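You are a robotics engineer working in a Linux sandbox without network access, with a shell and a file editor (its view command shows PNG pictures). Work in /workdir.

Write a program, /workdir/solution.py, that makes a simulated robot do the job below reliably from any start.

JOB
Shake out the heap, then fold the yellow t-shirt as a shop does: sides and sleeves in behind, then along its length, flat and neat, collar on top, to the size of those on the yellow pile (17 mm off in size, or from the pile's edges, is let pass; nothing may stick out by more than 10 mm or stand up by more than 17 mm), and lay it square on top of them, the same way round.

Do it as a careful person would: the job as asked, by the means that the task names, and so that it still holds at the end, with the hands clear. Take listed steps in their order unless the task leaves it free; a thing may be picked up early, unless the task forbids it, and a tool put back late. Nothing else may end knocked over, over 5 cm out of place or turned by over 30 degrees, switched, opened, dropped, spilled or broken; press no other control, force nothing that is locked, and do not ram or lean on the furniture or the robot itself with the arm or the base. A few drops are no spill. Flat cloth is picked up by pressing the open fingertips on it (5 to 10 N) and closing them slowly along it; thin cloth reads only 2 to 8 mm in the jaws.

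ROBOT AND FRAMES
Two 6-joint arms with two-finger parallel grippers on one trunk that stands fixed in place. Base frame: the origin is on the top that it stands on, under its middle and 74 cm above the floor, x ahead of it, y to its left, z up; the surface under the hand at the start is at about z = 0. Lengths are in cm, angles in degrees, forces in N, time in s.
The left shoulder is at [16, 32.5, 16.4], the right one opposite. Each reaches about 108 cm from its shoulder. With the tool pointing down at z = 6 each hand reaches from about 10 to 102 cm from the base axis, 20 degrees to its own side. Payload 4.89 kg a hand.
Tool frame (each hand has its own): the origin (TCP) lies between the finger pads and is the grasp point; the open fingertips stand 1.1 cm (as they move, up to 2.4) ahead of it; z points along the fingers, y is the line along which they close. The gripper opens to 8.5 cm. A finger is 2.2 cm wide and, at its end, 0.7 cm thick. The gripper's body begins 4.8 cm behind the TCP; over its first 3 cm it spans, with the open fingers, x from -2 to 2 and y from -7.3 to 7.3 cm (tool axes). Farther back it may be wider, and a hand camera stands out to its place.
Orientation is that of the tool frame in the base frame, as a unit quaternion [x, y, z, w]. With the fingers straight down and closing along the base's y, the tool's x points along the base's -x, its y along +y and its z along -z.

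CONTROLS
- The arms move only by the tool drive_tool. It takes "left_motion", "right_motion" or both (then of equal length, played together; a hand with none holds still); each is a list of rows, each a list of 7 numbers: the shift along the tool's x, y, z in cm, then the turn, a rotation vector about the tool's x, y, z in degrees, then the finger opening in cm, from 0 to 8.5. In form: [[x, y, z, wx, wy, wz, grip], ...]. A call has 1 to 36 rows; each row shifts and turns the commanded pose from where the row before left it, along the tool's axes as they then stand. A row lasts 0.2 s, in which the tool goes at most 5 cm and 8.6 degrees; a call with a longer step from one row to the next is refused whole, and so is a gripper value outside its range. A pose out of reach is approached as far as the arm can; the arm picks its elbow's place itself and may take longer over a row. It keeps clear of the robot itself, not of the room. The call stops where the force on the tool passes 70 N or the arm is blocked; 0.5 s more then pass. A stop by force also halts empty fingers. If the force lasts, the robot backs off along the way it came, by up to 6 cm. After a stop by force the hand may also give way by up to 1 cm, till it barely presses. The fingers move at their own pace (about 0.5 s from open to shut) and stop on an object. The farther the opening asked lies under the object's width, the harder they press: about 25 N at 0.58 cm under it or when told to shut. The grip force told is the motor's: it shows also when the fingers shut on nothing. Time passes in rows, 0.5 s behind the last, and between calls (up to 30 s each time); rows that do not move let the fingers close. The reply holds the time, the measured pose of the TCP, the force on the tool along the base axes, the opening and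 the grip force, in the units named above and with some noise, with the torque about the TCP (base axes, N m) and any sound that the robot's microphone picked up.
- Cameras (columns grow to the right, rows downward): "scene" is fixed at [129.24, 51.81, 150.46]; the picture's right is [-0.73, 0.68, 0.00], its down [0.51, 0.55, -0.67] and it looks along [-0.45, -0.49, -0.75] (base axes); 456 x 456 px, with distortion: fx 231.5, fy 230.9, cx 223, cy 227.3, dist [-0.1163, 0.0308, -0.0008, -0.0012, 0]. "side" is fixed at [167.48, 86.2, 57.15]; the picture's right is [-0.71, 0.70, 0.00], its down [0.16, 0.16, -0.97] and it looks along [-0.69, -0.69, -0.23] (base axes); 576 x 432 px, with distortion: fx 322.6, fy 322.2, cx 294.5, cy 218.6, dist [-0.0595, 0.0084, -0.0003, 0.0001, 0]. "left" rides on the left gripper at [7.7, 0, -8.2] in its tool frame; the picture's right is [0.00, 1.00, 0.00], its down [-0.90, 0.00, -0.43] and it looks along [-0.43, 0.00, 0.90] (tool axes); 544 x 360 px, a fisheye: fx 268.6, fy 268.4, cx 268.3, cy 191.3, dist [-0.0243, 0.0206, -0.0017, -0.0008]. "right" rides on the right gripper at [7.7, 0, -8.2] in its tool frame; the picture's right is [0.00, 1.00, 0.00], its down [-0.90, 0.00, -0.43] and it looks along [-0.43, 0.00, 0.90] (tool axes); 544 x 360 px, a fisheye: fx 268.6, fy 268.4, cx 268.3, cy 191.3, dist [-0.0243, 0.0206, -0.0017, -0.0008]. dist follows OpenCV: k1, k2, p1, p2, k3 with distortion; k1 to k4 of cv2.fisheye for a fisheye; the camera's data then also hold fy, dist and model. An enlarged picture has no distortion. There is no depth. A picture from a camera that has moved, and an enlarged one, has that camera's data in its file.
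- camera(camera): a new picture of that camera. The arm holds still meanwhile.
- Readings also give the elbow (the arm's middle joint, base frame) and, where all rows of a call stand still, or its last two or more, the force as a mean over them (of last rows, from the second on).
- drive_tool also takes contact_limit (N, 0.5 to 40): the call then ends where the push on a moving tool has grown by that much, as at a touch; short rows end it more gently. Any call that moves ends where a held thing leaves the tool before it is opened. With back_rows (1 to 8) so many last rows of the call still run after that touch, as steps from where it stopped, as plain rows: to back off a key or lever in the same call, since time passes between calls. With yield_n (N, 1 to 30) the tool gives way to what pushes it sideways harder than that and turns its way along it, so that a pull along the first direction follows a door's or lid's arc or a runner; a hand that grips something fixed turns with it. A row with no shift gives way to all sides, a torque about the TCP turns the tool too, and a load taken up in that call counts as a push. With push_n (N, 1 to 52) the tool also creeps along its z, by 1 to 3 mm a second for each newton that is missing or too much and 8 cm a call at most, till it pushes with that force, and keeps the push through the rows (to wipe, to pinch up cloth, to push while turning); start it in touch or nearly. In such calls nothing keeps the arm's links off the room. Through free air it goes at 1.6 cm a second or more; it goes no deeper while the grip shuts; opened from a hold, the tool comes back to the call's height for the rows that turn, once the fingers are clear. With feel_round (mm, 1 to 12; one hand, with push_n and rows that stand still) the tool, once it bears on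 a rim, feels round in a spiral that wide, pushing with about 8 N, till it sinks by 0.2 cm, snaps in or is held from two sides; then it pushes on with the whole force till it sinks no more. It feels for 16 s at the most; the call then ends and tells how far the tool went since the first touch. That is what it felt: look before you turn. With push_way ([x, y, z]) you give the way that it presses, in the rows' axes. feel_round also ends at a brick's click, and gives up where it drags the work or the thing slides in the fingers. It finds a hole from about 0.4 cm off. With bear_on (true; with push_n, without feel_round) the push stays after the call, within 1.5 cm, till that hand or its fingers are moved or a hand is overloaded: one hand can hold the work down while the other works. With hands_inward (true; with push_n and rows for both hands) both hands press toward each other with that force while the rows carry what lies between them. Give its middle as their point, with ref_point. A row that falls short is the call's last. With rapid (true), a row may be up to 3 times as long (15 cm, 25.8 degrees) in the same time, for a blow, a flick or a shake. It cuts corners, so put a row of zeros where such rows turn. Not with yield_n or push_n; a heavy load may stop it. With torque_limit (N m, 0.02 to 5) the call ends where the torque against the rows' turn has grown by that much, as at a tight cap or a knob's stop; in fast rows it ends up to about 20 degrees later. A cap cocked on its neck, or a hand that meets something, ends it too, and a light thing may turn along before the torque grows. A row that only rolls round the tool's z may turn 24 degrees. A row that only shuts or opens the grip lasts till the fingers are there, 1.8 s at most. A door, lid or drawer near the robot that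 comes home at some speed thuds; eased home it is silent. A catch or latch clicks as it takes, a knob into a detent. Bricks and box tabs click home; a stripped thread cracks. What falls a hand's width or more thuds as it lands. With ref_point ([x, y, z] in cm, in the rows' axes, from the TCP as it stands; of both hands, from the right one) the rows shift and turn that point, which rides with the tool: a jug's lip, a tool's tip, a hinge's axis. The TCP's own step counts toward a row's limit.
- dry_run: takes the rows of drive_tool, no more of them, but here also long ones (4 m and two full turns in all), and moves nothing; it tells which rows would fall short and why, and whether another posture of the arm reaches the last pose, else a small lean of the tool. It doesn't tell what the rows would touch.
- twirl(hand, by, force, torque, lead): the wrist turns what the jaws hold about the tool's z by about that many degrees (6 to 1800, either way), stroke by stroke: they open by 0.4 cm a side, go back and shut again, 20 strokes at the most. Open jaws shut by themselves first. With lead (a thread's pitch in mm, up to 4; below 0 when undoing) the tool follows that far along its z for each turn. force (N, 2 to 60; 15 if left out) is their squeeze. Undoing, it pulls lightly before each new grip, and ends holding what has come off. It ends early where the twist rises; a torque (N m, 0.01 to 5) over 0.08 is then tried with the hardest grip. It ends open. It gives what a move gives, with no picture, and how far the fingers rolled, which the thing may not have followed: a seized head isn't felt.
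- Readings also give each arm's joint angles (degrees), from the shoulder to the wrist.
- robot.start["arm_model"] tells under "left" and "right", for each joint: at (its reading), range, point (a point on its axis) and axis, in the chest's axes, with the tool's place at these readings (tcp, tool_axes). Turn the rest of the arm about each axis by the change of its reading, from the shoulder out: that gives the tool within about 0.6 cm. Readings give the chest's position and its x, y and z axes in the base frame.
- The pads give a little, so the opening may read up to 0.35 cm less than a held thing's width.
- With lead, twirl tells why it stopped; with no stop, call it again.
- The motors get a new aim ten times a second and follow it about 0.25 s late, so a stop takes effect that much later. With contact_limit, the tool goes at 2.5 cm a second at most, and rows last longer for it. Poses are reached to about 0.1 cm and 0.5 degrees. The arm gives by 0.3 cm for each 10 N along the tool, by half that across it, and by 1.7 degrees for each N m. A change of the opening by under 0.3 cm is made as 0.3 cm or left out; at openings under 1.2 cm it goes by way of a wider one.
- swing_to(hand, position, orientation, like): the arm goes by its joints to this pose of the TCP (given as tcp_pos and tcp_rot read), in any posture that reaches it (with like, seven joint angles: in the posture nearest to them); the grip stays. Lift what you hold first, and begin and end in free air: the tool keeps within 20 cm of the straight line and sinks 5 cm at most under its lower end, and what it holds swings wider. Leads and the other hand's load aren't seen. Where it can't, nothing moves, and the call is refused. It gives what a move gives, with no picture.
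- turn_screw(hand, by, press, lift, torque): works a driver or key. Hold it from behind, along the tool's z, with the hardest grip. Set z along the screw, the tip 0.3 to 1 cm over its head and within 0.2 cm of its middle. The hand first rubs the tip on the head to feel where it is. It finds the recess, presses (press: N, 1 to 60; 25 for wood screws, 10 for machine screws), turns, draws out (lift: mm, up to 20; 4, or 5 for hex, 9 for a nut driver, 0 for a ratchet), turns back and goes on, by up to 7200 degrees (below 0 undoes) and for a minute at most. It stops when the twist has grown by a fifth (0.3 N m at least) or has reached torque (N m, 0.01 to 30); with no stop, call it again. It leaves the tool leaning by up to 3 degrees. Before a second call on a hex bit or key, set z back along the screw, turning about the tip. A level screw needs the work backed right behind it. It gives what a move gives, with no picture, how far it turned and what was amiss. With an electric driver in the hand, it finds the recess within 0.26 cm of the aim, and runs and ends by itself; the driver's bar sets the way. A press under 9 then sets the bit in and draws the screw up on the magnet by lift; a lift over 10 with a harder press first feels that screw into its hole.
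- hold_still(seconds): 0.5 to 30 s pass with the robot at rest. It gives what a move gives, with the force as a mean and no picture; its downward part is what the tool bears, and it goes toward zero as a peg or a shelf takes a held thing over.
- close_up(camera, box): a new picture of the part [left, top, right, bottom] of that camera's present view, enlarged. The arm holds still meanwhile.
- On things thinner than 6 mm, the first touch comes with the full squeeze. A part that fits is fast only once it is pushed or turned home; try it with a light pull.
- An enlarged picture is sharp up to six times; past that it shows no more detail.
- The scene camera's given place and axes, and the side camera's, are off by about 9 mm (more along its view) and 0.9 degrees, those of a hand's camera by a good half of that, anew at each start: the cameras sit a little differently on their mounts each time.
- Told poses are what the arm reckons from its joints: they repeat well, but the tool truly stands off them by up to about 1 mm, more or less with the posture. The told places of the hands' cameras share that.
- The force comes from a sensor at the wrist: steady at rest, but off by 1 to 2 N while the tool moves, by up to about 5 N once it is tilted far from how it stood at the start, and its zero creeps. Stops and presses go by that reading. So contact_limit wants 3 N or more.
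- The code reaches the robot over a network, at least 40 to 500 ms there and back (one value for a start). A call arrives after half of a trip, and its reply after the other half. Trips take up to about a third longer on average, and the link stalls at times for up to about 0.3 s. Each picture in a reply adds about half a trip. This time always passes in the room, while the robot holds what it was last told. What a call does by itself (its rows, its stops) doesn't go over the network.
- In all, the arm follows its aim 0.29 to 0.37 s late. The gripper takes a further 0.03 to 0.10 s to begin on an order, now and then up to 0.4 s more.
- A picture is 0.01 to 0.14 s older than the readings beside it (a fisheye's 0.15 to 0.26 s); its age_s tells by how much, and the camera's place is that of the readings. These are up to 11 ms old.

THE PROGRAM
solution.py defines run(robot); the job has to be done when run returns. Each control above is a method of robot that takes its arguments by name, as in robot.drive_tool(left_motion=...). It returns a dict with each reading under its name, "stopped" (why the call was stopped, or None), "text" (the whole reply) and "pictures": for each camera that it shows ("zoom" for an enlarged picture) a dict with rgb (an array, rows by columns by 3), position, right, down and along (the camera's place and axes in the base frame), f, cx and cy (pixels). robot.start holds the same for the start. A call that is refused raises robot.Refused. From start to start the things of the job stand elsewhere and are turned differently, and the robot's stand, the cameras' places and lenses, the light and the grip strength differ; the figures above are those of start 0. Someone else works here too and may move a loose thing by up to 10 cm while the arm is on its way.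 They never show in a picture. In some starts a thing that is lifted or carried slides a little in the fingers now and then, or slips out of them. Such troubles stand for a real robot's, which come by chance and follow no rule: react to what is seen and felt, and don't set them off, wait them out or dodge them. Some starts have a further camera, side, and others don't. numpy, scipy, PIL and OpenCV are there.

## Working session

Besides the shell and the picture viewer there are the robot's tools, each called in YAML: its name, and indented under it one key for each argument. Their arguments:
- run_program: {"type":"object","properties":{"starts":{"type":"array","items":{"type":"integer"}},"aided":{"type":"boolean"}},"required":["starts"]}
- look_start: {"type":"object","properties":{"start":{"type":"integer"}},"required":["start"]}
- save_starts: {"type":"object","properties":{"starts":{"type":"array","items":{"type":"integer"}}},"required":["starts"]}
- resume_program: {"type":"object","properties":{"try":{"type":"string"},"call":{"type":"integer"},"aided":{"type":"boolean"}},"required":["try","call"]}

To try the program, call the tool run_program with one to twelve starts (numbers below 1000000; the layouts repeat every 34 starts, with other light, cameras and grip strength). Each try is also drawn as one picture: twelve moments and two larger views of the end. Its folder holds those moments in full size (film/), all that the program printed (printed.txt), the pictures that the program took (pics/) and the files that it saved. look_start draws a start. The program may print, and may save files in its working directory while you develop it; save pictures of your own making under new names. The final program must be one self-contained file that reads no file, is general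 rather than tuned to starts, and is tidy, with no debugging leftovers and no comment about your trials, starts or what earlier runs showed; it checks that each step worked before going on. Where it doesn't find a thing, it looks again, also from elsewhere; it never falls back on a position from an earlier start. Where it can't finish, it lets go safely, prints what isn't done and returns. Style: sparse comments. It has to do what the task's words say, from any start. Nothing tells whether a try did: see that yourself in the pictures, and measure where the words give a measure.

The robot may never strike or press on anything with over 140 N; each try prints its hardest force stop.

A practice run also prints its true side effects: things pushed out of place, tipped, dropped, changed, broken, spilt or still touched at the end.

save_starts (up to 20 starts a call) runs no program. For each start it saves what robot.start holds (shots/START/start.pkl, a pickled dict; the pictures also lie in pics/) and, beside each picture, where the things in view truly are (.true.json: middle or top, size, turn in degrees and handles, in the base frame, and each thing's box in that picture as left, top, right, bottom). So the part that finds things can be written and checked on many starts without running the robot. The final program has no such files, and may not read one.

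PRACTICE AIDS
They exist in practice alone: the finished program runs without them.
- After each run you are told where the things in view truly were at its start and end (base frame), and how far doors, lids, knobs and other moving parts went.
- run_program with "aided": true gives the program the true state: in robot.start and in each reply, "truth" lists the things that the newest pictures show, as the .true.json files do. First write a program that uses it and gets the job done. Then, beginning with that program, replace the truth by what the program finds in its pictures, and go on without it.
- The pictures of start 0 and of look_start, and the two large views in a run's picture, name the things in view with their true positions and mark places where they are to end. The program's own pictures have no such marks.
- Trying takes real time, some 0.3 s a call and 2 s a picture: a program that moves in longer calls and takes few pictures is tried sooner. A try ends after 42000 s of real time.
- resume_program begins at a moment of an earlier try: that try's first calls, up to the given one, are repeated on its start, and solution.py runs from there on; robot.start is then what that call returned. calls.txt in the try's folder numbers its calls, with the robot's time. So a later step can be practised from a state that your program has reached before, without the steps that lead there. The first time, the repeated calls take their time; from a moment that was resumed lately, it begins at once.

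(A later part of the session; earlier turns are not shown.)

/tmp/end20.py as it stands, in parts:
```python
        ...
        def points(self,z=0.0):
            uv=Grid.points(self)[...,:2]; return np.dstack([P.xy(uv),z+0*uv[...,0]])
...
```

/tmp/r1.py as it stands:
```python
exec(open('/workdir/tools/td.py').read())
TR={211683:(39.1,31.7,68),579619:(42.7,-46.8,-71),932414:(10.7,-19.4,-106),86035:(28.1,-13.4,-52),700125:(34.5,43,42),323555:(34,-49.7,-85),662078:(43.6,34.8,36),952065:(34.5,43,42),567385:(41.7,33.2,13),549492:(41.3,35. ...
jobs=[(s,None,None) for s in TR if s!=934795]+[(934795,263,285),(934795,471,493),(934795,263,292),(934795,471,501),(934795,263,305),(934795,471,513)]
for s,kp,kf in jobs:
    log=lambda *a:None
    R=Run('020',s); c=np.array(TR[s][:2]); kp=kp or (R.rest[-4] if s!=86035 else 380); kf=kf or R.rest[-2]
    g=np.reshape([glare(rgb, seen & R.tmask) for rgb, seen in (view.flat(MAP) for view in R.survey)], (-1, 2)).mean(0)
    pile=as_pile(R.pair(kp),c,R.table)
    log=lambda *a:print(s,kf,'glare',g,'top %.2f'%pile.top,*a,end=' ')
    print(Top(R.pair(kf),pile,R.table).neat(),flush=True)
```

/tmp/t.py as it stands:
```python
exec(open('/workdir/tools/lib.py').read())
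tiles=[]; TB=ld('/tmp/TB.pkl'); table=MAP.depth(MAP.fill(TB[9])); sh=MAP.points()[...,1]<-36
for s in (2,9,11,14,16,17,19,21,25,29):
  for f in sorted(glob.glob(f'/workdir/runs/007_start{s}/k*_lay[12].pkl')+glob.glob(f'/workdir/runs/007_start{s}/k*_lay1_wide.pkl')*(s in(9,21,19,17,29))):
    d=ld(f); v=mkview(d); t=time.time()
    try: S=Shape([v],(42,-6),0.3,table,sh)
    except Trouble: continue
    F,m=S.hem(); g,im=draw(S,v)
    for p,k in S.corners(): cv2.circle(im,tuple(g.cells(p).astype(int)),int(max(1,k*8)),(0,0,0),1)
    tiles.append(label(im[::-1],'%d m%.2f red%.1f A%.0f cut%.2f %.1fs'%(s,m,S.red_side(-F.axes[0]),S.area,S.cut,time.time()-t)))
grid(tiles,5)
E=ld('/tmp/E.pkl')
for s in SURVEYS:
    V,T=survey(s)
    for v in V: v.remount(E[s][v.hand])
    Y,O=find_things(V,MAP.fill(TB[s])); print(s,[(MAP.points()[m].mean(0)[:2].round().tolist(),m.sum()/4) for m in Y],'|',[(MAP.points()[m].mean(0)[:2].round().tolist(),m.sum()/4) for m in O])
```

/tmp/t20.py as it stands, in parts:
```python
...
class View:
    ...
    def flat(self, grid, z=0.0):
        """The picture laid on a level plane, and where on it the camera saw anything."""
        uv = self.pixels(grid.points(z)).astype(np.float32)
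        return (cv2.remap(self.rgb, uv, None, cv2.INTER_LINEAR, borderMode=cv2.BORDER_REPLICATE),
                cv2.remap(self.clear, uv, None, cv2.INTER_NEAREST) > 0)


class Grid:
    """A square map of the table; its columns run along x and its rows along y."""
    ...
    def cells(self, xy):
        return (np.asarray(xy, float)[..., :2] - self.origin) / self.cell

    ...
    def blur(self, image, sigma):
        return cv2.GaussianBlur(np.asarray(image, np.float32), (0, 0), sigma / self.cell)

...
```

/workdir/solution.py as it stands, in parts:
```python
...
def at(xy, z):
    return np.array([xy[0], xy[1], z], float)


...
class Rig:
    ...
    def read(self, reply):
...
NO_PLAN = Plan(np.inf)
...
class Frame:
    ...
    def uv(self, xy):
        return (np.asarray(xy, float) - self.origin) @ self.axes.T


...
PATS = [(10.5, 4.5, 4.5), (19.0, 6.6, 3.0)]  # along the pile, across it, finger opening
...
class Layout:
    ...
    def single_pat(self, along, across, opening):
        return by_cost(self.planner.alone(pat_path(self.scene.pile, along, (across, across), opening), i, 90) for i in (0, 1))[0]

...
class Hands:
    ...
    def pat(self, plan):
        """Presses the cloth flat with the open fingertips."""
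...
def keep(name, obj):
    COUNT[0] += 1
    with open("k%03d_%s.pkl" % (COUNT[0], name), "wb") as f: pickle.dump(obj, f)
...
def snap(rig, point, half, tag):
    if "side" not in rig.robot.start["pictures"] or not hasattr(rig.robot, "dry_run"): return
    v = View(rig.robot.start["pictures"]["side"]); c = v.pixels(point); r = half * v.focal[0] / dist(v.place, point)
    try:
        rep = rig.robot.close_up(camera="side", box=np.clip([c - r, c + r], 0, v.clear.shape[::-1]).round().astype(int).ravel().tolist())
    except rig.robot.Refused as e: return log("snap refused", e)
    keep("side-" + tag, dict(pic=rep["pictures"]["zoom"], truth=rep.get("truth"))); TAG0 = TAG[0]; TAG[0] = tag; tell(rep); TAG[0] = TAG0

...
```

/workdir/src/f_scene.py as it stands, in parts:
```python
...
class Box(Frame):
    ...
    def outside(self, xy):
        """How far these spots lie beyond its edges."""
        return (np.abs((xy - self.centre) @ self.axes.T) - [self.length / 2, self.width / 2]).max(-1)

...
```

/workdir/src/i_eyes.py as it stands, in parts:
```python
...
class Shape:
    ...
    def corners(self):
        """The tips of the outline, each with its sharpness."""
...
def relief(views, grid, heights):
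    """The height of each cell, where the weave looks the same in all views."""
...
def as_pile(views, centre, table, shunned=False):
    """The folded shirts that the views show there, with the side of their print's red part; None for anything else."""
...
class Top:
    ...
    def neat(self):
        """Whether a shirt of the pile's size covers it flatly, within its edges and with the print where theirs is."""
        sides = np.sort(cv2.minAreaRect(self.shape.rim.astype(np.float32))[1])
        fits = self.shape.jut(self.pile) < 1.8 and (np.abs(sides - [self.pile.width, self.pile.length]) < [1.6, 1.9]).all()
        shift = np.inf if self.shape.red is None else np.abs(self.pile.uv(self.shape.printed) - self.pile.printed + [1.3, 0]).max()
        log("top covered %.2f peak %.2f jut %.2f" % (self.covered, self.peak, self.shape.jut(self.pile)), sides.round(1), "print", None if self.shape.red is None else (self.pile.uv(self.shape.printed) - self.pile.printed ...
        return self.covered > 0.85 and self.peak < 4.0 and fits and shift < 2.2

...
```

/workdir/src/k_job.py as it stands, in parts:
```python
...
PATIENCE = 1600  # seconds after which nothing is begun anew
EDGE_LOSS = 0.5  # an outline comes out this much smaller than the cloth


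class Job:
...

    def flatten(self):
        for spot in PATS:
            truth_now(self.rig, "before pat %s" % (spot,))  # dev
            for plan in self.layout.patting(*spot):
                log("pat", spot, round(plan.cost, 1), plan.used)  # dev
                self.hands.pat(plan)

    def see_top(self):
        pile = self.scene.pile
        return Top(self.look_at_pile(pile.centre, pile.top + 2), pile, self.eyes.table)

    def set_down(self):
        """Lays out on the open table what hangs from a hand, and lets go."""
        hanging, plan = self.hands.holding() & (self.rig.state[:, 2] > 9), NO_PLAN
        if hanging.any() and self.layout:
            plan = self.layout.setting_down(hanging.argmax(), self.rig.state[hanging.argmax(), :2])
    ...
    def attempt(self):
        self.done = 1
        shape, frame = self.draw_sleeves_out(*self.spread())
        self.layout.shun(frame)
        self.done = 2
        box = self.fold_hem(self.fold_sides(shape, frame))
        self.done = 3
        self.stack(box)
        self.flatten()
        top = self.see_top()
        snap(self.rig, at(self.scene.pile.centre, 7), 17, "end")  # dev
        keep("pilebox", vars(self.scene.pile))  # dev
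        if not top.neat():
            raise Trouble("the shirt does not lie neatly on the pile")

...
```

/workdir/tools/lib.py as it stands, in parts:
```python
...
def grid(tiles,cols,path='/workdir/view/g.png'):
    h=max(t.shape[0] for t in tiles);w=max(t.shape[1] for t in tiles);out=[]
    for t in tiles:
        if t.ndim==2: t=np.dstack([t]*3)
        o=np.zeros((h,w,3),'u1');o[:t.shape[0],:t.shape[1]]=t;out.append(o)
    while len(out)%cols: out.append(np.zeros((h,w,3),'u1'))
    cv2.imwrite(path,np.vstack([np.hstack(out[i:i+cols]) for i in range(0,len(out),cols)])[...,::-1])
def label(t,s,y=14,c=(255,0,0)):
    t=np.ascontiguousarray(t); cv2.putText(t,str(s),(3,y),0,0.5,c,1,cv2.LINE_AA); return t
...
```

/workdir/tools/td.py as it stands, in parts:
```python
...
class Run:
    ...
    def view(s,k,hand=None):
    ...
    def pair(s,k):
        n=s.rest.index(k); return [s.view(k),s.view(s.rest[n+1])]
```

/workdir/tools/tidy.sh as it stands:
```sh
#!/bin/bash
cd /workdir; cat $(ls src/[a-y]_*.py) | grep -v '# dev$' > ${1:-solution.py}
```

resume_program:
  try: "020_start567385"
  call: 169
  aided: true

```text
start 567385: the program ran to its end; ended at 500 s after 42 calls; force stops 0; side effects: none; picture: runs/023_start567385/film.png
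truly, at the start (base frame, cm): yellow t-shirt middle [10.8, 17.6, 3.2], its own corners (two of the hem, then the upper outer ends) [[16.7, 12.3, 0.1], [11.0, 16.8, 0.1], [14.3, 28.0, 0.1], [9.2, 8.3, 0.1]], the middle of its top edge [6.5, 25.1, 0.5], 20% lying open; folded yellow t-shirt middle [41.7, 33.2, 3.9], turned 13.0 degrees; folded yellow t-shirt middle [42.0, 33.0, 1.8], turned 11.0 degrees; stock board middle [42.0, 33.3, 0.4], turned 12.0 degrees
truly, at the end (base frame, cm): yellow t-shirt middle [42.2, 32.1, 6.2], its own corners (two of the hem, then the upper outer ends) [[36.5, 41.2, 5.6], [43.2, 41.7, 6.1], [41.5, 34.5, 6.3], [41.8, 33.5, 6.3]], the middle of its top edge [38.1, 43.1, 5.1], 28% lying open; folded yellow t-shirt middle [41.7, 33.2, 3.9], turned 13.0 degrees; folded yellow t-shirt middle [42.0, 33.0, 1.8], turned 11.0 degrees; stock board middle [42.0, 33.3, 0.4], turned 12.0 degrees
RUTH after pat 8.4 [42.2, 32.1, 6.2] [[30.0, 39.1, 4.7], [37.3, 20.9, 6.4], [53.2, 25.4, 5.7], [47.8, 43.6, 6.4]] [38.1, 42.9, 5.1]
    3 final [[36.5, 41.2, 5.6], [42.9, 41.5, 6.0], [41.6, 34.7, 6.2], [41.8, 33.4, 6.6]] [38.1, 42.9, 5.1] 0.28 8.4 real=6197
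    4 final [[36.5, 41.2, 5.6], [42.9, 41.5, 6.0], [41.6, 34.7, 6.2], [41.8, 33.4, 6.6]] [38.1, 42.9, 5.1] 0.28 8.4 real=6211
top covered 1.00 peak 3.33 jut 0.94 [20. 23.] print [-0.83 -0.43] summit [9.6 1. ]
True
TRUTH after look 8.4 [42.2, 32.1, 6.2] [[30.0, 39.1, 4.7], [37.3, 20.9, 6.4], [53.2, 25.4, 5.7], [47.8, 43.6, 6.4]] [38.1, 42.9, 5.1]
pat [9.6 1. ] 1.5 0.3077777777777778 [ True False] [[[42.5, 35.0, 8.1, 13.6, 9.7, 2.3, 0.0], [42.0, -42.0, 30.4, 0.0, 0.0, 0.0, 8.5]]]
patted t=475.1 real=6306 l:[42.56, 34.92, 8.53] F[-0.3, -0.6, 5.1] w1.49 r:[42.0, -42.04, 30.43] F[-0.4, -0.2, -0.1] w8.49 stopped in row 2 (left hand): the force on the tool changed by as much as was asked; the commanded pose now lies on the row's line, as far along as the tool got
TRUTH after pat 8.3 [42.2, 32.1, 6.2] [[30.0, 39.1, 4.8], [37.3, 20.9, 6.4], [53.2, 25.4, 5.7], [47.8, 43.7, 6.4]] [38.1, 43.0, 5.1]
    5 final [[36.5, 41.2, 5.6], [43.2, 41.6, 6.0], [41.4, 34.5, 6.2], [41.8, 33.5, 6.2]] [38.1, 43.0, 5.1] 0.28 8.3 real=6353
    6 final [[36.5, 41.2, 5.6], [43.2, 41.6, 6.0], [41.4, 34.5, 6.2], [41.8, 33.5, 6.2]] [38.1, 43.0, 5.1] 0.28 8.3 real=6365
top covered 1.00 peak 3.19 jut 0.96 [20.2 23.1] print [-0.46 -0.54] summit [7.6 5.5]
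True
TRUTH after look 8.3 [42.2, 32.1, 6.2] [[30.0, 39.1, 4.8], [37.3, 20.9, 6.4], [53.2, 25.4, 5.7], [47.8, 43.7, 6.4]] [38.1, 43.0, 5.1]
pat [7.6 5.5] 4.5 0.3077777777777778 [ True False] [[[46.5, 38.0, 8.1, 13.6, 9.7, 2.3, 0.0], [42.0, -42.0, 30.4, 0.0, 0.0, 0.0, 8.5]]]
patted t=490.7 real=6433 l:[46.49, 38.0, 8.22] F[-0.1, -0.1, 5.2] w4.5 r:[41.96, -41.95, 30.4] F[0.0, -0.1, -0.1] w8.49 
TRUTH after pat 8.2 [42.2, 32.1, 6.2] [[30.0, 39.1, 4.8], [37.3, 20.9, 6.4], [53.2, 25.4, 5.7], [47.8, 43.7, 6.3]] [38.1, 43.1, 5.1]
    7 final [[36.5, 41.2, 5.6], [43.2, 41.7, 6.1], [41.5, 34.5, 6.3], [41.8, 33.5, 6.3]] [38.1, 43.1, 5.1] 0.28 8.2 real=6476
    8 final [[36.5, 41.2, 5.6], [43.2, 41.7, 6.1], [41.5, 34.5, 6.3], [41.8, 33.5, 6.3]] [38.1, 43.1, 5.1] 0.28 8.2 real=6489
top covered 1.00 peak 3.15 jut 0.87 [20.1 23.2] print [-0.11 -0.44] summit [9.6 1. ]
True
TRUTH after look 8.2 [42.2, 32.1, 6.2] [[30.0, 39.1, 4.8], [37.3, 20.9, 6.4], [53.2, 25.4, 5.7], [47.8, 43.7, 6.3]] [38.1, 43.1, 5.1]
```

```bash
cd /workdir; ls runs | tail -4; cut -c1-260 runs/023_start567385/printed.txt | head -30; diff -r src old/src020 | head -120
```

```text
020_start932414
020_start934795
020_start952065
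023_start567385
layout False 120.0 {1: (np.float64(7.691093011329027), 6.0, 0.0), -1: (np.float64(1.460426312285406), 6.0, 0.0)} 
  folding {1: [([18.0, 17.0], 120, 1, 41.3), ([23.0, -22.0], -120, 1, 44.0), ([15.0, -29.0], -120, 1, 68.3)], -1: [([15.0, -24.0], -120, -1, 60.3), ([25.0, -22.0], -90, -1, 72.8), ([23.0, -22.0], -120, -1, 74.2)]} 
  opening [([13.0, 3.0], 150, -1, 12.5), ([10.0, -2.0], 180, -1, 16.9), ([38.0, 12.0], 60, 1, 18.6), ([12.0, -2.0], 135, -1, 18.6), ([33.0, 14.0], 75, -1, 19.3), ([41.0, 19.0], 75, 1, 19.6), ([6.0, -7.0], 165, -1, 26.8), ([11.0, 1.0], 150, 1, 31.7), ([8.0, -1.
  lines [([54.0, 8.0], 30, 1, 0.0), ([58.0, 11.0], 45, 1, 0.1), ([54.0, 8.0], 30, 1, 0.2), ([43.0, -16.0], -45, 1, 0.2), ([-20.0, -20.0], 180, 1, 0.3), ([31.0, -24.0], -75, 1, 0.4), ([76.0, 28.0], 45, 1, 0.5), ([44.0, -4.0], -30, 1, 0.7), ([34.0, -12.0], 15, 1
TRUTH begin 8.4 [42.2, 32.1, 6.2] [[30.0, 39.1, 5.0], [37.3, 21.0, 6.4], [53.2, 25.4, 5.7], [47.8, 43.6, 6.4]] [38.1, 42.9, 5.1]
    1 final [[36.4, 41.2, 5.6], [42.9, 41.5, 6.0], [41.6, 34.7, 6.2], [41.8, 33.4, 6.6]] [38.1, 42.9, 5.1] 0.28 8.4 real=6088
    2 final [[36.4, 41.2, 5.6], [42.9, 41.5, 6.0], [41.6, 34.7, 6.2], [41.8, 33.4, 6.6]] [38.1, 42.9, 5.1] 0.28 8.4 real=6101
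top covered 1.00 peak 3.30 jut 0.87 [20.  22.8] print [-0.76 -0.39] summit [ 2.7 -6.6]
True
pat [ 2.7 -6.6] 3.0 0.2768350190007275 [ True False] [[[33.5, 40.0, 8.0, 13.6, 0.0, 0.0, 0.0], [42.0, -42.0, 30.4, 0.0, 0.0, 0.0, 8.5]]]
patted t=459.8 real=6154 l:[33.55, 39.94, 8.09] F[-1.3, -0.6, 4.4] w2.94 r:[42.04, -41.98, 30.45] F[-0.4, 0.0, -0.1] w8.49 
TRUTH after pat 8.4 [42.2, 32.1, 6.2] [[30.0, 39.1, 4.7], [37.3, 20.9, 6.4], [53.2, 25.4, 5.7], [47.8, 43.6, 6.4]] [38.1, 42.9, 5.1]
    3 final [[36.5, 41.2, 5.6], [42.9, 41.5, 6.0], [41.6, 34.7, 6.2], [41.8, 33.4, 6.6]] [38.1, 42.9, 5.1] 0.28 8.4 real=6197
    4 final [[36.5, 41.2, 5.6], [42.9, 41.5, 6.0], [41.6, 34.7, 6.2], [41.8, 33.4, 6.6]] [38.1, 42.9, 5.1] 0.28 8.4 real=6211
top covered 1.00 peak 3.33 jut 0.94 [20. 23.] print [-0.83 -0.43] summit [9.6 1. ]
True
TRUTH after look 8.4 [42.2, 32.1, 6.2] [[30.0, 39.1, 4.7], [37.3, 20.9, 6.4], [53.2, 25.4, 5.7], [47.8, 43.6, 6.4]] [38.1, 42.9, 5.1]
pat [9.6 1. ] 1.5 0.3077777777777778 [ True False] [[[42.5, 35.0, 8.1, 13.6, 9.7, 2.3, 0.0], [42.0, -42.0, 30.4, 0.0, 0.0, 0.0, 8.5]]]
patted t=475.1 real=6306 l:[42.56, 34.92, 8.53] F[-0.3, -0.6, 5.1] w1.49 r:[42.0, -42.04, 30.43] F[-0.4, -0.2, -0.1] w8.49 stopped in row 2 (left hand): the force on the tool changed by as much as was asked; the commanded pose now lies on the row's line, as fa
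TRUTH after pat 8.3 [42.2, 32.1, 6.2] [[30.0, 39.1, 4.8], [37.3, 20.9, 6.4], [53.2, 25.4, 5.7], [47.8, 43.7, 6.4]] [38.1, 43.0, 5.1]
    5 final [[36.5, 41.2, 5.6], [43.2, 41.6, 6.0], [41.4, 34.5, 6.2], [41.8, 33.5, 6.2]] [38.1, 43.0, 5.1] 0.28 8.3 real=6353
    6 final [[36.5, 41.2, 5.6], [43.2, 41.6, 6.0], [41.4, 34.5, 6.2], [41.8, 33.5, 6.2]] [38.1, 43.0, 5.1] 0.28 8.3 real=6365
top covered 1.00 peak 3.19 jut 0.96 [20.2 23.1] print [-0.46 -0.54] summit [7.6 5.5]
True
TRUTH after look 8.3 [42.2, 32.1, 6.2] [[30.0, 39.1, 4.8], [37.3, 20.9, 6.4], [53.2, 25.4, 5.7], [47.8, 43.7, 6.4]] [38.1, 43.0, 5.1]
pat [7.6 5.5] 4.5 0.3077777777777778 [ True False] [[[46.5, 38.0, 8.1, 13.6, 9.7, 2.3, 0.0], [42.0, -42.0, 30.4, 0.0, 0.0, 0.0, 8.5]]]
patted t=490.7 real=6433 l:[46.49, 38.0, 8.22] F[-0.1, -0.1, 5.2] w4.5 r:[41.96, -41.95, 30.4] F[0.0, -0.1, -0.1] w8.49 
TRUTH after pat 8.2 [42.2, 32.1, 6.2] [[30.0, 39.1, 4.8], [37.3, 20.9, 6.4], [53.2, 25.4, 5.7], [47.8, 43.7, 6.3]] [38.1, 43.1, 5.1]
    7 final [[36.5, 41.2, 5.6], [43.2, 41.7, 6.1], [41.5, 34.5, 6.3], [41.8, 33.5, 6.3]] [38.1, 43.1, 5.1] 0.28 8.2 real=6476
    8 final [[36.5, 41.2, 5.6], [43.2, 41.7, 6.1], [41.5, 34.5, 6.3], [41.8, 33.5, 6.3]] [38.1, 43.1, 5.1] 0.28 8.2 real=6489
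diff -r src/f_scene.py old/src020/f_scene.py
47,51d46
< def glare(rgb, table):
<     """From 0 to 1, how badly the table is burnt out to white in a picture."""
<     return min(1.0, 10 * (table & (rgb.min(-1) > 248)).sum() / max(table.sum(), 1))
< 
< 
60,62c55,56
<     floor = 0.12 * (1 + glare(rgb, table))
<     strong = yellow[table & (yellow > floor + 0.04)]
<     return yellow > max(floor, 0.45 * np.median(strong) if len(strong) > 100 else floor + 0.04), red > 0.11
---
>     strong = yellow[table & (yellow > 0.16)]
>     return yellow > max(0.12, 0.45 * np.median(strong) if len(strong) > 100 else 0.16), red > 0.11
diff -r src/g_paths.py old/src020/g_paths.py
148c148
<     return pinch_path(points, pile.top + 0.7, hand_line(pile.angle + math.copysign(90, across[0])), opening)
---
>     return pinch_path(points, pile.top + 0.7, hand_line(pile.angle + 90 * np.sign(across[0])), opening)
diff -r src/h_places.py old/src020/h_places.py
244c244
<             plans = [self.single_pat(along, v, opening) for v in sides]
---
>             plans = [by_cost(self.planner.alone(pat_path(pile, along, (v, v), opening), i, 90) for i in (0, 1))[0] for v in sides]
246,248d245
< 
<     def single_pat(self, along, across, opening):
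<         return by_cost(self.planner.alone(pat_path(self.scene.pile, along, (across, across), opening), i, 90) for i in (0, 1))[0]
diff -r src/i_eyes.py old/src020/i_eyes.py
14c14
<         self.rig, self.errors, self.table, self.glare = rig, np.zeros((2, 6)), None, np.zeros(2)
---
>         self.rig, self.errors, self.table = rig, np.zeros((2, 6)), None
44,49d43
<     def note_table(self, views, table):
<         """Keeps where the table is, and how much it dazzles each camera in the views of a survey."""
<         self.table = MAP.depth(table)
<         self.glare = np.reshape([glare(rgb, seen & table) for rgb, seen in (view.flat(MAP) for view in views)], (-1, 2)).mean(0)
<         log("glare", self.glare)  # dev
< 
70c64
<             costs = (1 + sights[:, 2]) * 30 + 10 * (farther[:, 0] - 1) ** 2 + 10 * self.glare[i]
---
>             costs = (1 + sights[:, 2]) * 30 + 10 * (farther[:, 0] - 1) ** 2
269c263
<     pile.red_side, pile.printed = shape.red_side(pile), pile.uv(shape.printed)
---
>     pile.red_side, pile.red = shape.red_side(pile), pile.uv(shape.red)
282,284c276,278
<         heights = ndimage.median_filter(relief(views, grid, np.arange(2, 16, 0.25))[::5, ::5], 7) - pile.top
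<         self.raised, self.covered = spots[inner & (heights > 0.3)], (heights[inner] > 0.3).mean()
<         self.peak, self.summit = np.percentile(heights[inner], 99), spots[inner][ndimage.uniform_filter(heights, 5)[inner].argmax()]
---
>         heights = ndimage.median_filter(relief(views, grid, np.arange(2, 16, 0.25))[::5, ::5], 7)[inner] - pile.top
>         self.raised = spots[inner][heights > 0.3]
>         self.covered, self.peak = (heights > 0.3).mean(), np.percentile(heights, 99)
290,291c284,285
<         shift = np.inf if self.shape.red is None else np.abs(self.pile.uv(self.shape.printed) - self.pile.printed + [1.3, 0]).max()
<         log("top covered %.2f peak %.2f jut %.2f" % (self.covered, self.peak, self.shape.jut(self.pile)), sides.round(1), "print", None if self.shape.red is None else (self.pile.uv(self.shape.printed) - self.pile.printed).round(2), "summit", self.pile.uv(self.summit).round(1))  # dev
---
>         shift = np.inf if self.shape.red is None else np.abs(self.pile.uv(self.shape.red) - self.pile.red + [1.3, 0]).max()
>         log("top covered %.2f peak %.2f jut %.2f" % (self.covered, self.peak, self.shape.jut(self.pile)), sides.round(1), "print", None if self.shape.red is None else (self.pile.uv(self.shape.red) - self.pile.red).round(2), self.shape.reds)  # dev
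diff -r src/k_job.py old/src020/k_job.py
27c27
<                 self.eyes.note_table(views, table)
---
>                 self.eyes.table = MAP.depth(table)
42,49d41
<     def find_shirt(self):
<         """Surveys the table for the shirt, wherever it has come to lie."""
<         TAG[0] = "survey"  # dev
<         yellow = find_things(self.eyes.survey(), self.scene.table)[0]
<         pieces = MAP.pieces(np.any(yellow, axis=0) & ~MAP.fill(self.scene.pile.corners(4)), 60)
<         self.place, self.radius = MAP.points()[pieces[0]][:, :2].mean(0) if pieces else self.place, 31.0
<         log("find shirt", self.place.round(1), [p.sum() / 4 for p in pieces])  # dev
< 
339a332
>                     self.radius = 31.0
342d334
<                     self.find_shirt()
```

```bash
cd /workdir; cp old/solution020.py solution.py; python - <<'E'
def sub(f, a, b):
    s = open(f).read(); assert s.count(a) == 1, (f, a, s.count(a)); open(f, 'w').write(s.replace(a, b))
sub('src/i_eyes.py', '''        heights = ndimage.median_filter(relief(views, grid, np.arange(2, 16, 0.25))[::5, ::5], 7) - pile.top
        self.raised, self.covered = spots[inner & (heights > 0.3)], (heights[inner] > 0.3).mean()
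        self.peak, self.summit = np.percentile(heights[inner], 99), spots[inner][ndimage.uniform_filter(heights, 5)[inner].argmax()]
''', '''        heights = ndimage.median_filter(relief(views, grid, np.arange(2, 16, 0.25))[::5, ::5], 7)[inner] - pile.top
        self.covered, self.peak = (heights > 0.3).mean(), np.percentile(heights, 99)
        self.raised, self.summit = spots[inner][heights > 0.3], np.median(pile.uv(spots[inner][heights >= self.peak]), axis=0)
''')
sub('src/i_eyes.py', '"summit", self.pile.uv(self.summit).round(1))  # dev', '"summit", self.summit.round(1))  # dev')
sub('src/i_eyes.py', 'self.peak < 4.0 and', 'self.peak < 3.8 and')
sub('src/k_job.py', '''    def flatten(self):
        for spot in PATS:
''', '''    def flatten(self):
        """Pats the shirt down, also where it is then seen to bulge; tells whether it lies neatly."""
        for spot in PATS:
''')
sub('src/k_job.py', '''                self.hands.pat(plan)

''', '''                self.hands.pat(plan)
        tops = [self.see_top()]
        while len(tops) < 3 and (tops[-1].peak > BULGE or not tops[-1].neat()):
            plan = self.layout.single_pat(*tops[-1].summit, 3.0) if tops[-1].peak > BULGE else NO_PLAN
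            if plan is not NO_PLAN:
                self.hands.pat(plan)
            tops.append(self.see_top())
        return tops[-1].neat() or sum(top.neat() for top in tops) > 1

''')
sub('src/k_job.py', '''        self.flatten()
        top = self.see_top()
        snap(self.rig, at(self.scene.pile.centre, 7), 17, "end")  # dev
        keep("pilebox", vars(self.scene.pile))  # dev
        if not top.neat():
''', '''        if not self.flatten():
''')
sub('src/k_job.py', '''EDGE_LOSS = 0.5  # an outline comes out this much smaller than the cloth
''', '''EDGE_LOSS = 0.5  # an outline comes out this much smaller than the cloth
BULGE = 3.3  # cloth that stands higher than this over the pile is patted down
''')
E
tools/tidy.sh /tmp/t.py; python -m py_compile /tmp/t.py && diff old/solution020.py /tmp/t.py; sed -n 60,140p tools/sim.py
```

```text
724a725,729
> def glare(rgb, table):
>     """From 0 to 1, how badly the table is burnt out to white in a picture."""
>     return min(1.0, 10 * (table & (rgb.min(-1) > 248)).sum() / max(table.sum(), 1))
> 
> 
733,734c738,740
<     strong = yellow[table & (yellow > 0.16)]
<     return yellow > max(0.12, 0.45 * np.median(strong) if len(strong) > 100 else 0.16), red > 0.11
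---
>     floor = 0.12 * (1 + glare(rgb, table))
>     strong = yellow[table & (yellow > floor + 0.04)]
>     return yellow > max(floor, 0.45 * np.median(strong) if len(strong) > 100 else floor + 0.04), red > 0.11
966c972
<     return pinch_path(points, pile.top + 0.7, hand_line(pile.angle + 90 * np.sign(across[0])), opening)
---
>     return pinch_path(points, pile.top + 0.7, hand_line(pile.angle + math.copysign(90, across[0])), opening)
1222c1228
<             plans = [by_cost(self.planner.alone(pat_path(pile, along, (v, v), opening), i, 90) for i in (0, 1))[0] for v in sides]
---
>             plans = [self.single_pat(along, v, opening) for v in sides]
1224a1231,1233
>     def single_pat(self, along, across, opening):
>         return by_cost(self.planner.alone(pat_path(self.scene.pile, along, (across, across), opening), i, 90) for i in (0, 1))[0]
> 
1291c1300
<         self.rig, self.errors, self.table = rig, np.zeros((2, 6)), None
---
>         self.rig, self.errors, self.table, self.glare = rig, np.zeros((2, 6)), None, np.zeros(2)
1318a1328,1332
>     def note_table(self, views, table):
>         """Keeps where the table is, and how much it dazzles each camera in the views of a survey."""
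>         self.table = MAP.depth(table)
>         self.glare = np.reshape([glare(rgb, seen & table) for rgb, seen in (view.flat(MAP) for view in views)], (-1, 2)).mean(0)
> 
1339c1353
<             costs = (1 + sights[:, 2]) * 30 + 10 * (farther[:, 0] - 1) ** 2
---
>             costs = (1 + sights[:, 2]) * 30 + 10 * (farther[:, 0] - 1) ** 2 + 10 * self.glare[i]
1534c1548
<     pile.red_side, pile.red = shape.red_side(pile), pile.uv(shape.red)
---
>     pile.red_side, pile.printed = shape.red_side(pile), pile.uv(shape.printed)
1547d1560
<         self.raised = spots[inner][heights > 0.3]
1548a1562
>         self.raised, self.summit = spots[inner][heights > 0.3], np.median(pile.uv(spots[inner][heights >= self.peak]), axis=0)
1554,1555c1568,1569
<         shift = np.inf if self.shape.red is None else np.abs(self.pile.uv(self.shape.red) - self.pile.red + [1.3, 0]).max()
<         return self.covered > 0.85 and self.peak < 4.0 and fits and shift < 2.2
---
>         shift = np.inf if self.shape.red is None else np.abs(self.pile.uv(self.shape.printed) - self.pile.printed + [1.3, 0]).max()
>         return self.covered > 0.85 and self.peak < 3.8 and fits and shift < 2.2
1730a1745
> BULGE = 3.3  # cloth that stands higher than this over the pile is patted down
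1749c1764
<                 self.eyes.table = MAP.depth(table)
---
>                 self.eyes.note_table(views, table)
1762a1778,1783
>     def find_shirt(self):
>         """Surveys the table for the shirt, wherever it has come to lie."""
>         yellow = find_things(self.eyes.survey(), self.scene.table)[0]
>         pieces = MAP.pieces(np.any(yellow, axis=0) & ~MAP.fill(self.scene.pile.corners(4)), 60)
>         self.place, self.radius = MAP.points()[pieces[0]][:, :2].mean(0) if pieces else self.place, 31.0
> 
1979a2001
>         """Pats the shirt down, also where it is then seen to bulge; tells whether it lies neatly."""
1982a2005,2011
>         tops = [self.see_top()]
>         while len(tops) < 3 and (tops[-1].peak > BULGE or not tops[-1].neat()):
>             plan = self.layout.single_pat(*tops[-1].summit, 3.0) if tops[-1].peak > BULGE else NO_PLAN
>             if plan is not NO_PLAN:
>                 self.hands.pat(plan)
>             tops.append(self.see_top())
>         return tops[-1].neat() or sum(top.neat() for top in tops) > 1
2019,2021c2048
<         self.flatten()
<         top = self.see_top()
<         if not top.neat():
---
>         if not self.flatten():
2030d2056
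<                     self.radius = 31.0
2032a2059
>                     self.find_shirt()
        for h in HANDS:
            R=s.R[h]; low=s.P[h][2]+2.38*R[2,2]-1.1*abs(R[2,0]); F=max(0,0.3+s.ground(h)*(not s.trail)-low)*33; j=s.arms[h].solve(s.P[h],R)[0]
            s.cur.update({h+'_tcp_pos':np.round(s.P[h]+[0,0,.03*F],2).tolist(),h+'_tcp_rot':list(Rotation.from_matrix(R).as_quat()),h+'_width':(0.75 if s.kind=='fold3' else 0.3) if s.held[h] else s.g[h],h+'_joint angles':[j[0],j[1],0,*j[2:]],h+'_wrist_force':[0,0,round(F,1)]})
        s.cur['clock']+=n*.2+.7
        return s.cur
    def released(s):
        s._released(); s.trail=[]
    def _released(s):
        if len(s.who)==1 and len(s.trail)>3:
            t=np.array(s.trail)[:,s.who[0]]
            if s.kind=='fold3':
                rear=t[0]-17*s.frame.axes[0]
                for p in t: rear=p+17*unit(rear-p)
                way=unit(t[-1]-rear); s.frame=Frame(t[-1]-19*way,bearing(way)); return print('   FAKE towed',s.frame.origin.round(1),round(s.frame.angle,1))
            way=unit(t[-1]-t[-6]); s.frame=Frame(t[-1]-40*way,bearing(way)); s.kind="line"; s.print=None
            s.poly=np.array([(21.5,0),(12,4),(-15,7),(-24,0),(-15,-6),(10,-5)])+[20,0]; return print('   FAKE line',s.frame.origin.round(1),round(s.frame.angle,1))
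        if s.kind=='flat' and s.trail and s.frame.uv(s.pinched)[:,0].min()<30:
            a,b=s.frame.uv(s.pinched),s.frame.uv(s.trail[-1]); d=(b-a)[:,1].mean()
            if d*a[0,1]>0: s.frame=Frame(s.frame.xy((0,d+1.2*np.sign(d))),s.frame.angle); return print('   FAKE tugged',d.round(1))
        if len(s.trail)<9: return print('   (let go)')
        L,R=s.trail[-1]; mid=(L+R)/2; way=unit(perp(L-R)); way*=np.sign(way@(mid-np.mean(s.trail[-6],0)))
        if s.kind in('heap','line') or s.kind=='rect' and not (s.frame.uv(s.pinched)[:,0]>30).all():
            s.frame=Frame(mid+10*way,bearing(-way)); s.kind='rect'; H=[(11,0),(11,22.5),(14,21),(19,16),(44,16)]
            s.poly=np.array(H+[(u,-v) for u,v in H[::-1]]); s.print=(13,19,-s.face)
        elif s.kind in('rect','flat') and (s.frame.uv(s.pinched)[:,0]>30).all():
            sg=np.sign(s.frame.uv(s.pinched[0])[1]); s.frame=Frame(mid-41.7*way,bearing(way)); s.face*=sg*np.sign(s.frame.uv(L)[1])
            s.poly=OUTLINE.copy(); s.kind='flat'; s.print=(11,20,1) if s.face<0 else None
        elif s.kind in('flat','fold1'):
            a,b=s.frame.uv(s.pinched),s.frame.uv(s.trail[-1]); sg=np.sign(a[0,1]); cr=(sg*(a[:,1]+b[:,1])/2-1.25+.55).mean()
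            m=UG.fill(s.poly)&(sg*UG.points()[...,1]<cr); s.poly=UG.outline(m)[::3]; s.kind={'flat':'fold1','fold1':'fold2'}[s.kind]
        elif s.kind=='fold2' and s.frame.uv(s.pinched)[0,0]>35: s.frame=Frame(s.frame.xy((max(0,s.frame.uv(np.array(s.trail)[:,0])[:,0].max()-s.frame.uv(s.pinched)[0,0]),0)),s.frame.angle); s.poly=UG.outline(UG.fill(s.poly)&(UG.points()[...,0]<22.5))[::3]; s.kind='fold3'
        elif s.kind in('fold2','fold3'): s.kind='done'; s.poly=s.poly*0; s.off=3.0*(s.bad>0); s.bad-=1; print('   placed at',s.pile.uv(s.trail[-1]).round(1).tolist())
        else: print('   ?? unexpected release',s.kind)
        print('   FAKE ->',s.kind,s.frame.origin.round(1),round(s.frame.angle,1),'face',s.face)
    def hold_still(s,seconds): s.cur=dict(s.cur); s.cur['clock']+=seconds; return s.cur
    def render(s,pic,shape):
        v=View(dict(pic,rgb=np.zeros((*shape,3),'u1'))); rays=v.rays(np.stack(np.meshgrid(np.arange(shape[1]),np.arange(shape[0])),-1))
        hit=lambda z:(v.place+rays*((z-v.place[2])/np.minimum(rays[...,2:],-1e-3)))[...,:2]
        xy=hit(0); im=np.array([90,80,70.])*(1+.1*tex(BIG,hit(-74),.5))[...,None]
        on=MAP.sample(s.table,xy)>.5; im[on]=(np.array([170,155,135.])*(1+.02*tex(NO,xy)+.035*tex(BIG,xy,.2))[...,None])[on]
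        on=MAP.sample(s.others,xy)>.5; im[on]=(np.array([150,160,170.])*(1+.3*np.sign(tex(NO,xy,.5)))[...,None])[on]
        def cloth(uv,on,pr):
            im[on]=(np.array([200,160,65.])*(1+.05*tex(NO,uv))[...,None])[on]
            if pr:
                p=on&(uv[...,0]>pr[0])&(uv[...,0]<pr[1])&(abs(uv[...,1])<6); chk=(1+.4*np.sign(np.sin(uv[...,0]*4)*np.sin(uv[...,1]*4)))[...,None]
                im[p]=(np.array([110,110,125.])*chk)[p]; p&=abs(uv[...,1]-1.6*pr[2])<1.2; im[p]=(np.array([170,90,70.])*chk)[p]
        if s.kind!='done':
            uv=s.frame.uv(hit(.4)); cloth(uv,UG.sample(UG.fill(s.poly),uv)>.5,s.print)
        if s.kind=='heap':
            for z in (2,4,6,8): uv=s.frame.uv(hit(z)); cloth(uv+z*7,np.linalg.norm(uv,axis=-1)<7.5-.6*z,None)
        top=7 if s.kind=='done' else 4
        for z in range(1,top+1): uv=s.pile.uv(hit(z+.4))-[-1.3*(z==7),s.off*(z>4)]*np.array([1,1]); cloth(uv,(abs(uv-[1.3*(z==7),0])<[10.95,8.95]).all(-1),(1,8,1) if z==top else None)
        return dict(pic,rgb=np.clip(im,0,255).astype('u1'))
    def pic(s,h):
        R=s.R[h]; return dict(s.start['pictures'][h],position=s.P[h]+R@[7.7,0,-8.2],right=R[:,1],down=R@[-.902,0,-.431],along=R@[-.431,0,.902])
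    def camera(s,camera): return {'pictures':{camera:s.render(s.pic(camera),(360,544))}}
    def close_up(s,camera,box):
        p=s.pic(camera); v=View(p); q=v.rays([box[:2],box[2:],(box[0],box[3]),(box[2],box[1])])@v.axes.T; q=q[:,:2]/q[:,2:]; lo,hi=q.min(0),q.max(0); f=540/(hi-lo).max()
        p=dict(p,f=f,fy=f,cx=-lo[0]*f,cy=-lo[1]*f,model=None); return {'pictures':{'zoom':s.render(p,tuple(((hi-lo)*f).astype(int)[::-1]))}}
if __name__=='__main__':
    os.makedirs('/tmp/fk',exist_ok=True); os.chdir('/tmp/fk')
    for i in sys.argv[1:]:
        print('== start',i); t=time.time(); f=Fake(int(i))
        try: G['run'](f)
        except Exception: traceback.print_exc()
        print('== end',i,f.kind,'clock %.0f awake %.0f minroom %.1f cpu %.0f'%(f.cur['clock'],f.awake,f.minroom,time.time()-t),flush=True)
```

```bash
cd /workdir; export OMP_NUM_THREADS=2; python /tmp/r1.py
```

```text
211683 219 glare [0. 0.] top 5.07 top covered 1.00 peak 2.82 jut 0.44 [19.5 23.4] print [-1.82 -0.18] summit [7.6 4. ] True
579619 170 glare [0. 0.] top 5.21 top covered 1.00 peak 3.04 jut 1.10 [19.1 24.2] print [-1.31 -0.36] summit [9.9 1.5] True
932414 442 glare [0. 0.] top 5.08 top covered 0.99 peak 3.03 jut 0.89 [19.8 23.5] print [-1.65 -0.47] summit [ 9.6 -3.9] True
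86035 415 glare [0. 0.] top 5.04 top covered 1.00 peak 3.65 jut 0.88 [18.5 23.6] print [-1.56 -0.03] summit [10.9  1.1] True
700125 176 glare [0.05 0.  ] top 5.02 top covered 1.00 peak 2.78 jut 1.01 [19.4 23.9] print [-1.31 -0.8 ] summit [12.7 -1.3] True
323555 174 glare [0. 0.] top 4.82 top covered 1.00 peak 3.15 jut 0.86 [19.4 23.9] print [-1.57  0.41] summit [9.5 1.7] True
662078 160 glare [0. 0.] top 4.92 top covered 1.00 peak 2.90 jut 0.84 [19.8 24.4] print [-0.73 -0.54] summit [9.9 0.4] True
952065 178 glare [0.18 0.03] top 4.88 top covered 1.00 peak 3.33 jut 0.57 [18.5 23.6] print [-1.1  0.3] summit [9.9 2. ] True
567385 196 glare [0. 0.] top 4.92 top covered 1.00 peak 3.70 jut 1.05 [20.1 23. ] print [-0.07 -0.27] summit [9.8 0.7] True
549492 167 glare [0. 0.] top 4.83 top covered 1.00 peak 3.40 jut 1.48 [19.6 24.3] print [-1.68  0.02] summit [9.8 1.1] True
26398 192 glare [0. 0.] top 4.90 top covered 1.00 peak 3.08 jut 0.85 [19.5 23.3] print [-0.75  0.56] summit [10.7  1.6] True
934795 285 glare [1. 0.] top 5.01 top covered 1.00 peak 3.38 jut 0.72 [19.1 23. ] print [-2.49  0.15] summit [ 3. -1.] True
934795 493 glare [1. 0.] top 4.99 top covered 1.00 peak 7.57 jut 1.45 [19.5 23. ] print [-2.15 -0.55] summit [6.3 4.7] False
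934795 292 glare [1. 0.] top 5.01 top covered 1.00 peak 3.25 jut 0.91 [19.4 23.2] print [-2.43 -0.36] summit [9.9 3.3] True
934795 501 glare [1. 0.] top 4.99 top covered 1.00 peak 6.81 jut 1.54 [19.3 22.8] print [-2.13 -0.86] summit [ 3.  -1.7] False
934795 305 glare [1. 0.] top 5.01 top covered 0.00 peak -0.36 jut -0.67 [17.1 21. ] print [-0.21  0.32] summit [19.1 -5.4] False
934795 513 glare [1. 0.] top 4.99 top covered 0.00 peak -0.07 jut -0.38 [17.1 20.8] print [ 0.02 -0.08] summit [18.3 -5.9] False
```

```bash
cd /workdir; cat > /tmp/r2.py <<'E'
exec(open('/workdir/tools/td.py').read())
def costs_of(views, grid, heights):
    def weave(view, z):
        image = cv2.cvtColor(view.flat(grid, z)[0], cv2.COLOR_RGB2GRAY)
        image = grid.blur(image, 0.08) - grid.blur(image, 0.5)
        return image / np.sqrt(grid.blur(image ** 2, 0.6) + 2.0)
    return np.array([grid.blur(np.var([weave(view, z) for view in views], axis=0), 0.7) for z in heights])
jet=lambda a:cv2.applyColorMap(np.clip(a*255,0,255).astype('u1'),cv2.COLORMAP_JET)[...,::-1].copy()
T=[]
for s,c,kp,kf in ((934795,(39.1,31.7),471,493),(934795,(39.1,31.7),471,501),(934795,(39.1,31.7),263,285),(323555,(34,-49.7),None,None)):
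    R=Run('020',s); pile=as_pile(R.pair(kp or R.rest[-4]),np.array(c),R.table); V=R.pair(kf or R.rest[-2]); g=Grid(pile.centre,14,.1); hs=np.arange(2,16,.25)
    C=costs_of(V,g,hs); H=hs[C.argmin(0)]-pile.top; ratio=C.min(0)/np.median(C,0); inner=pile.outside(g.points()[...,:2])<-2.5
    ims=[v.flat(g,7.3)[0].copy() for v in V]+[jet(H/6),jet(ratio)]
    for im in ims: cv2.polylines(im,[g.cells(pile.corners(-2.5)).round().astype('i4')],True,(0,0,0))
    T+=[label(ims[0],f'{s} {kf} {[v.hand for v in V]}')]+ims[1:]
    h,d,i=H[::5,::5],ratio[::5,::5],inner[::5,::5]
    for lim in (1,.6,.5,.45,.4):
        hh=ndimage.median_filter(np.where(d<lim,h,np.median(h[i])),7)[i]; print(kf,lim,'trusted %.2f peak %.2f'%((d[i]<lim).mean(),np.percentile(hh,99)))
grid(T,4)
E
export OMP_NUM_THREADS=2; python /tmp/r2.py
```

```text
493 1 trusted 1.00 peak 7.51
493 0.6 trusted 0.98 peak 7.51
493 0.5 trusted 0.94 peak 7.51
493 0.45 trusted 0.90 peak 7.51
493 0.4 trusted 0.86 peak 2.76
501 1 trusted 1.00 peak 6.87
501 0.6 trusted 0.96 peak 2.76
501 0.5 trusted 0.94 peak 2.76
501 0.45 trusted 0.92 peak 2.76
501 0.4 trusted 0.91 peak 2.76
285 1 trusted 1.00 peak 3.49
285 0.6 trusted 0.97 peak 3.49
285 0.5 trusted 0.95 peak 3.49
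285 0.45 trusted 0.94 peak 3.49
285 0.4 trusted 0.93 peak 3.49
None 1 trusted 1.00 peak 3.18
None 0.6 trusted 1.00 peak 3.18
None 0.5 trusted 0.98 peak 3.18
None 0.45 trusted 0.97 peak 3.18
None 0.4 trusted 0.96 peak 3.18
```

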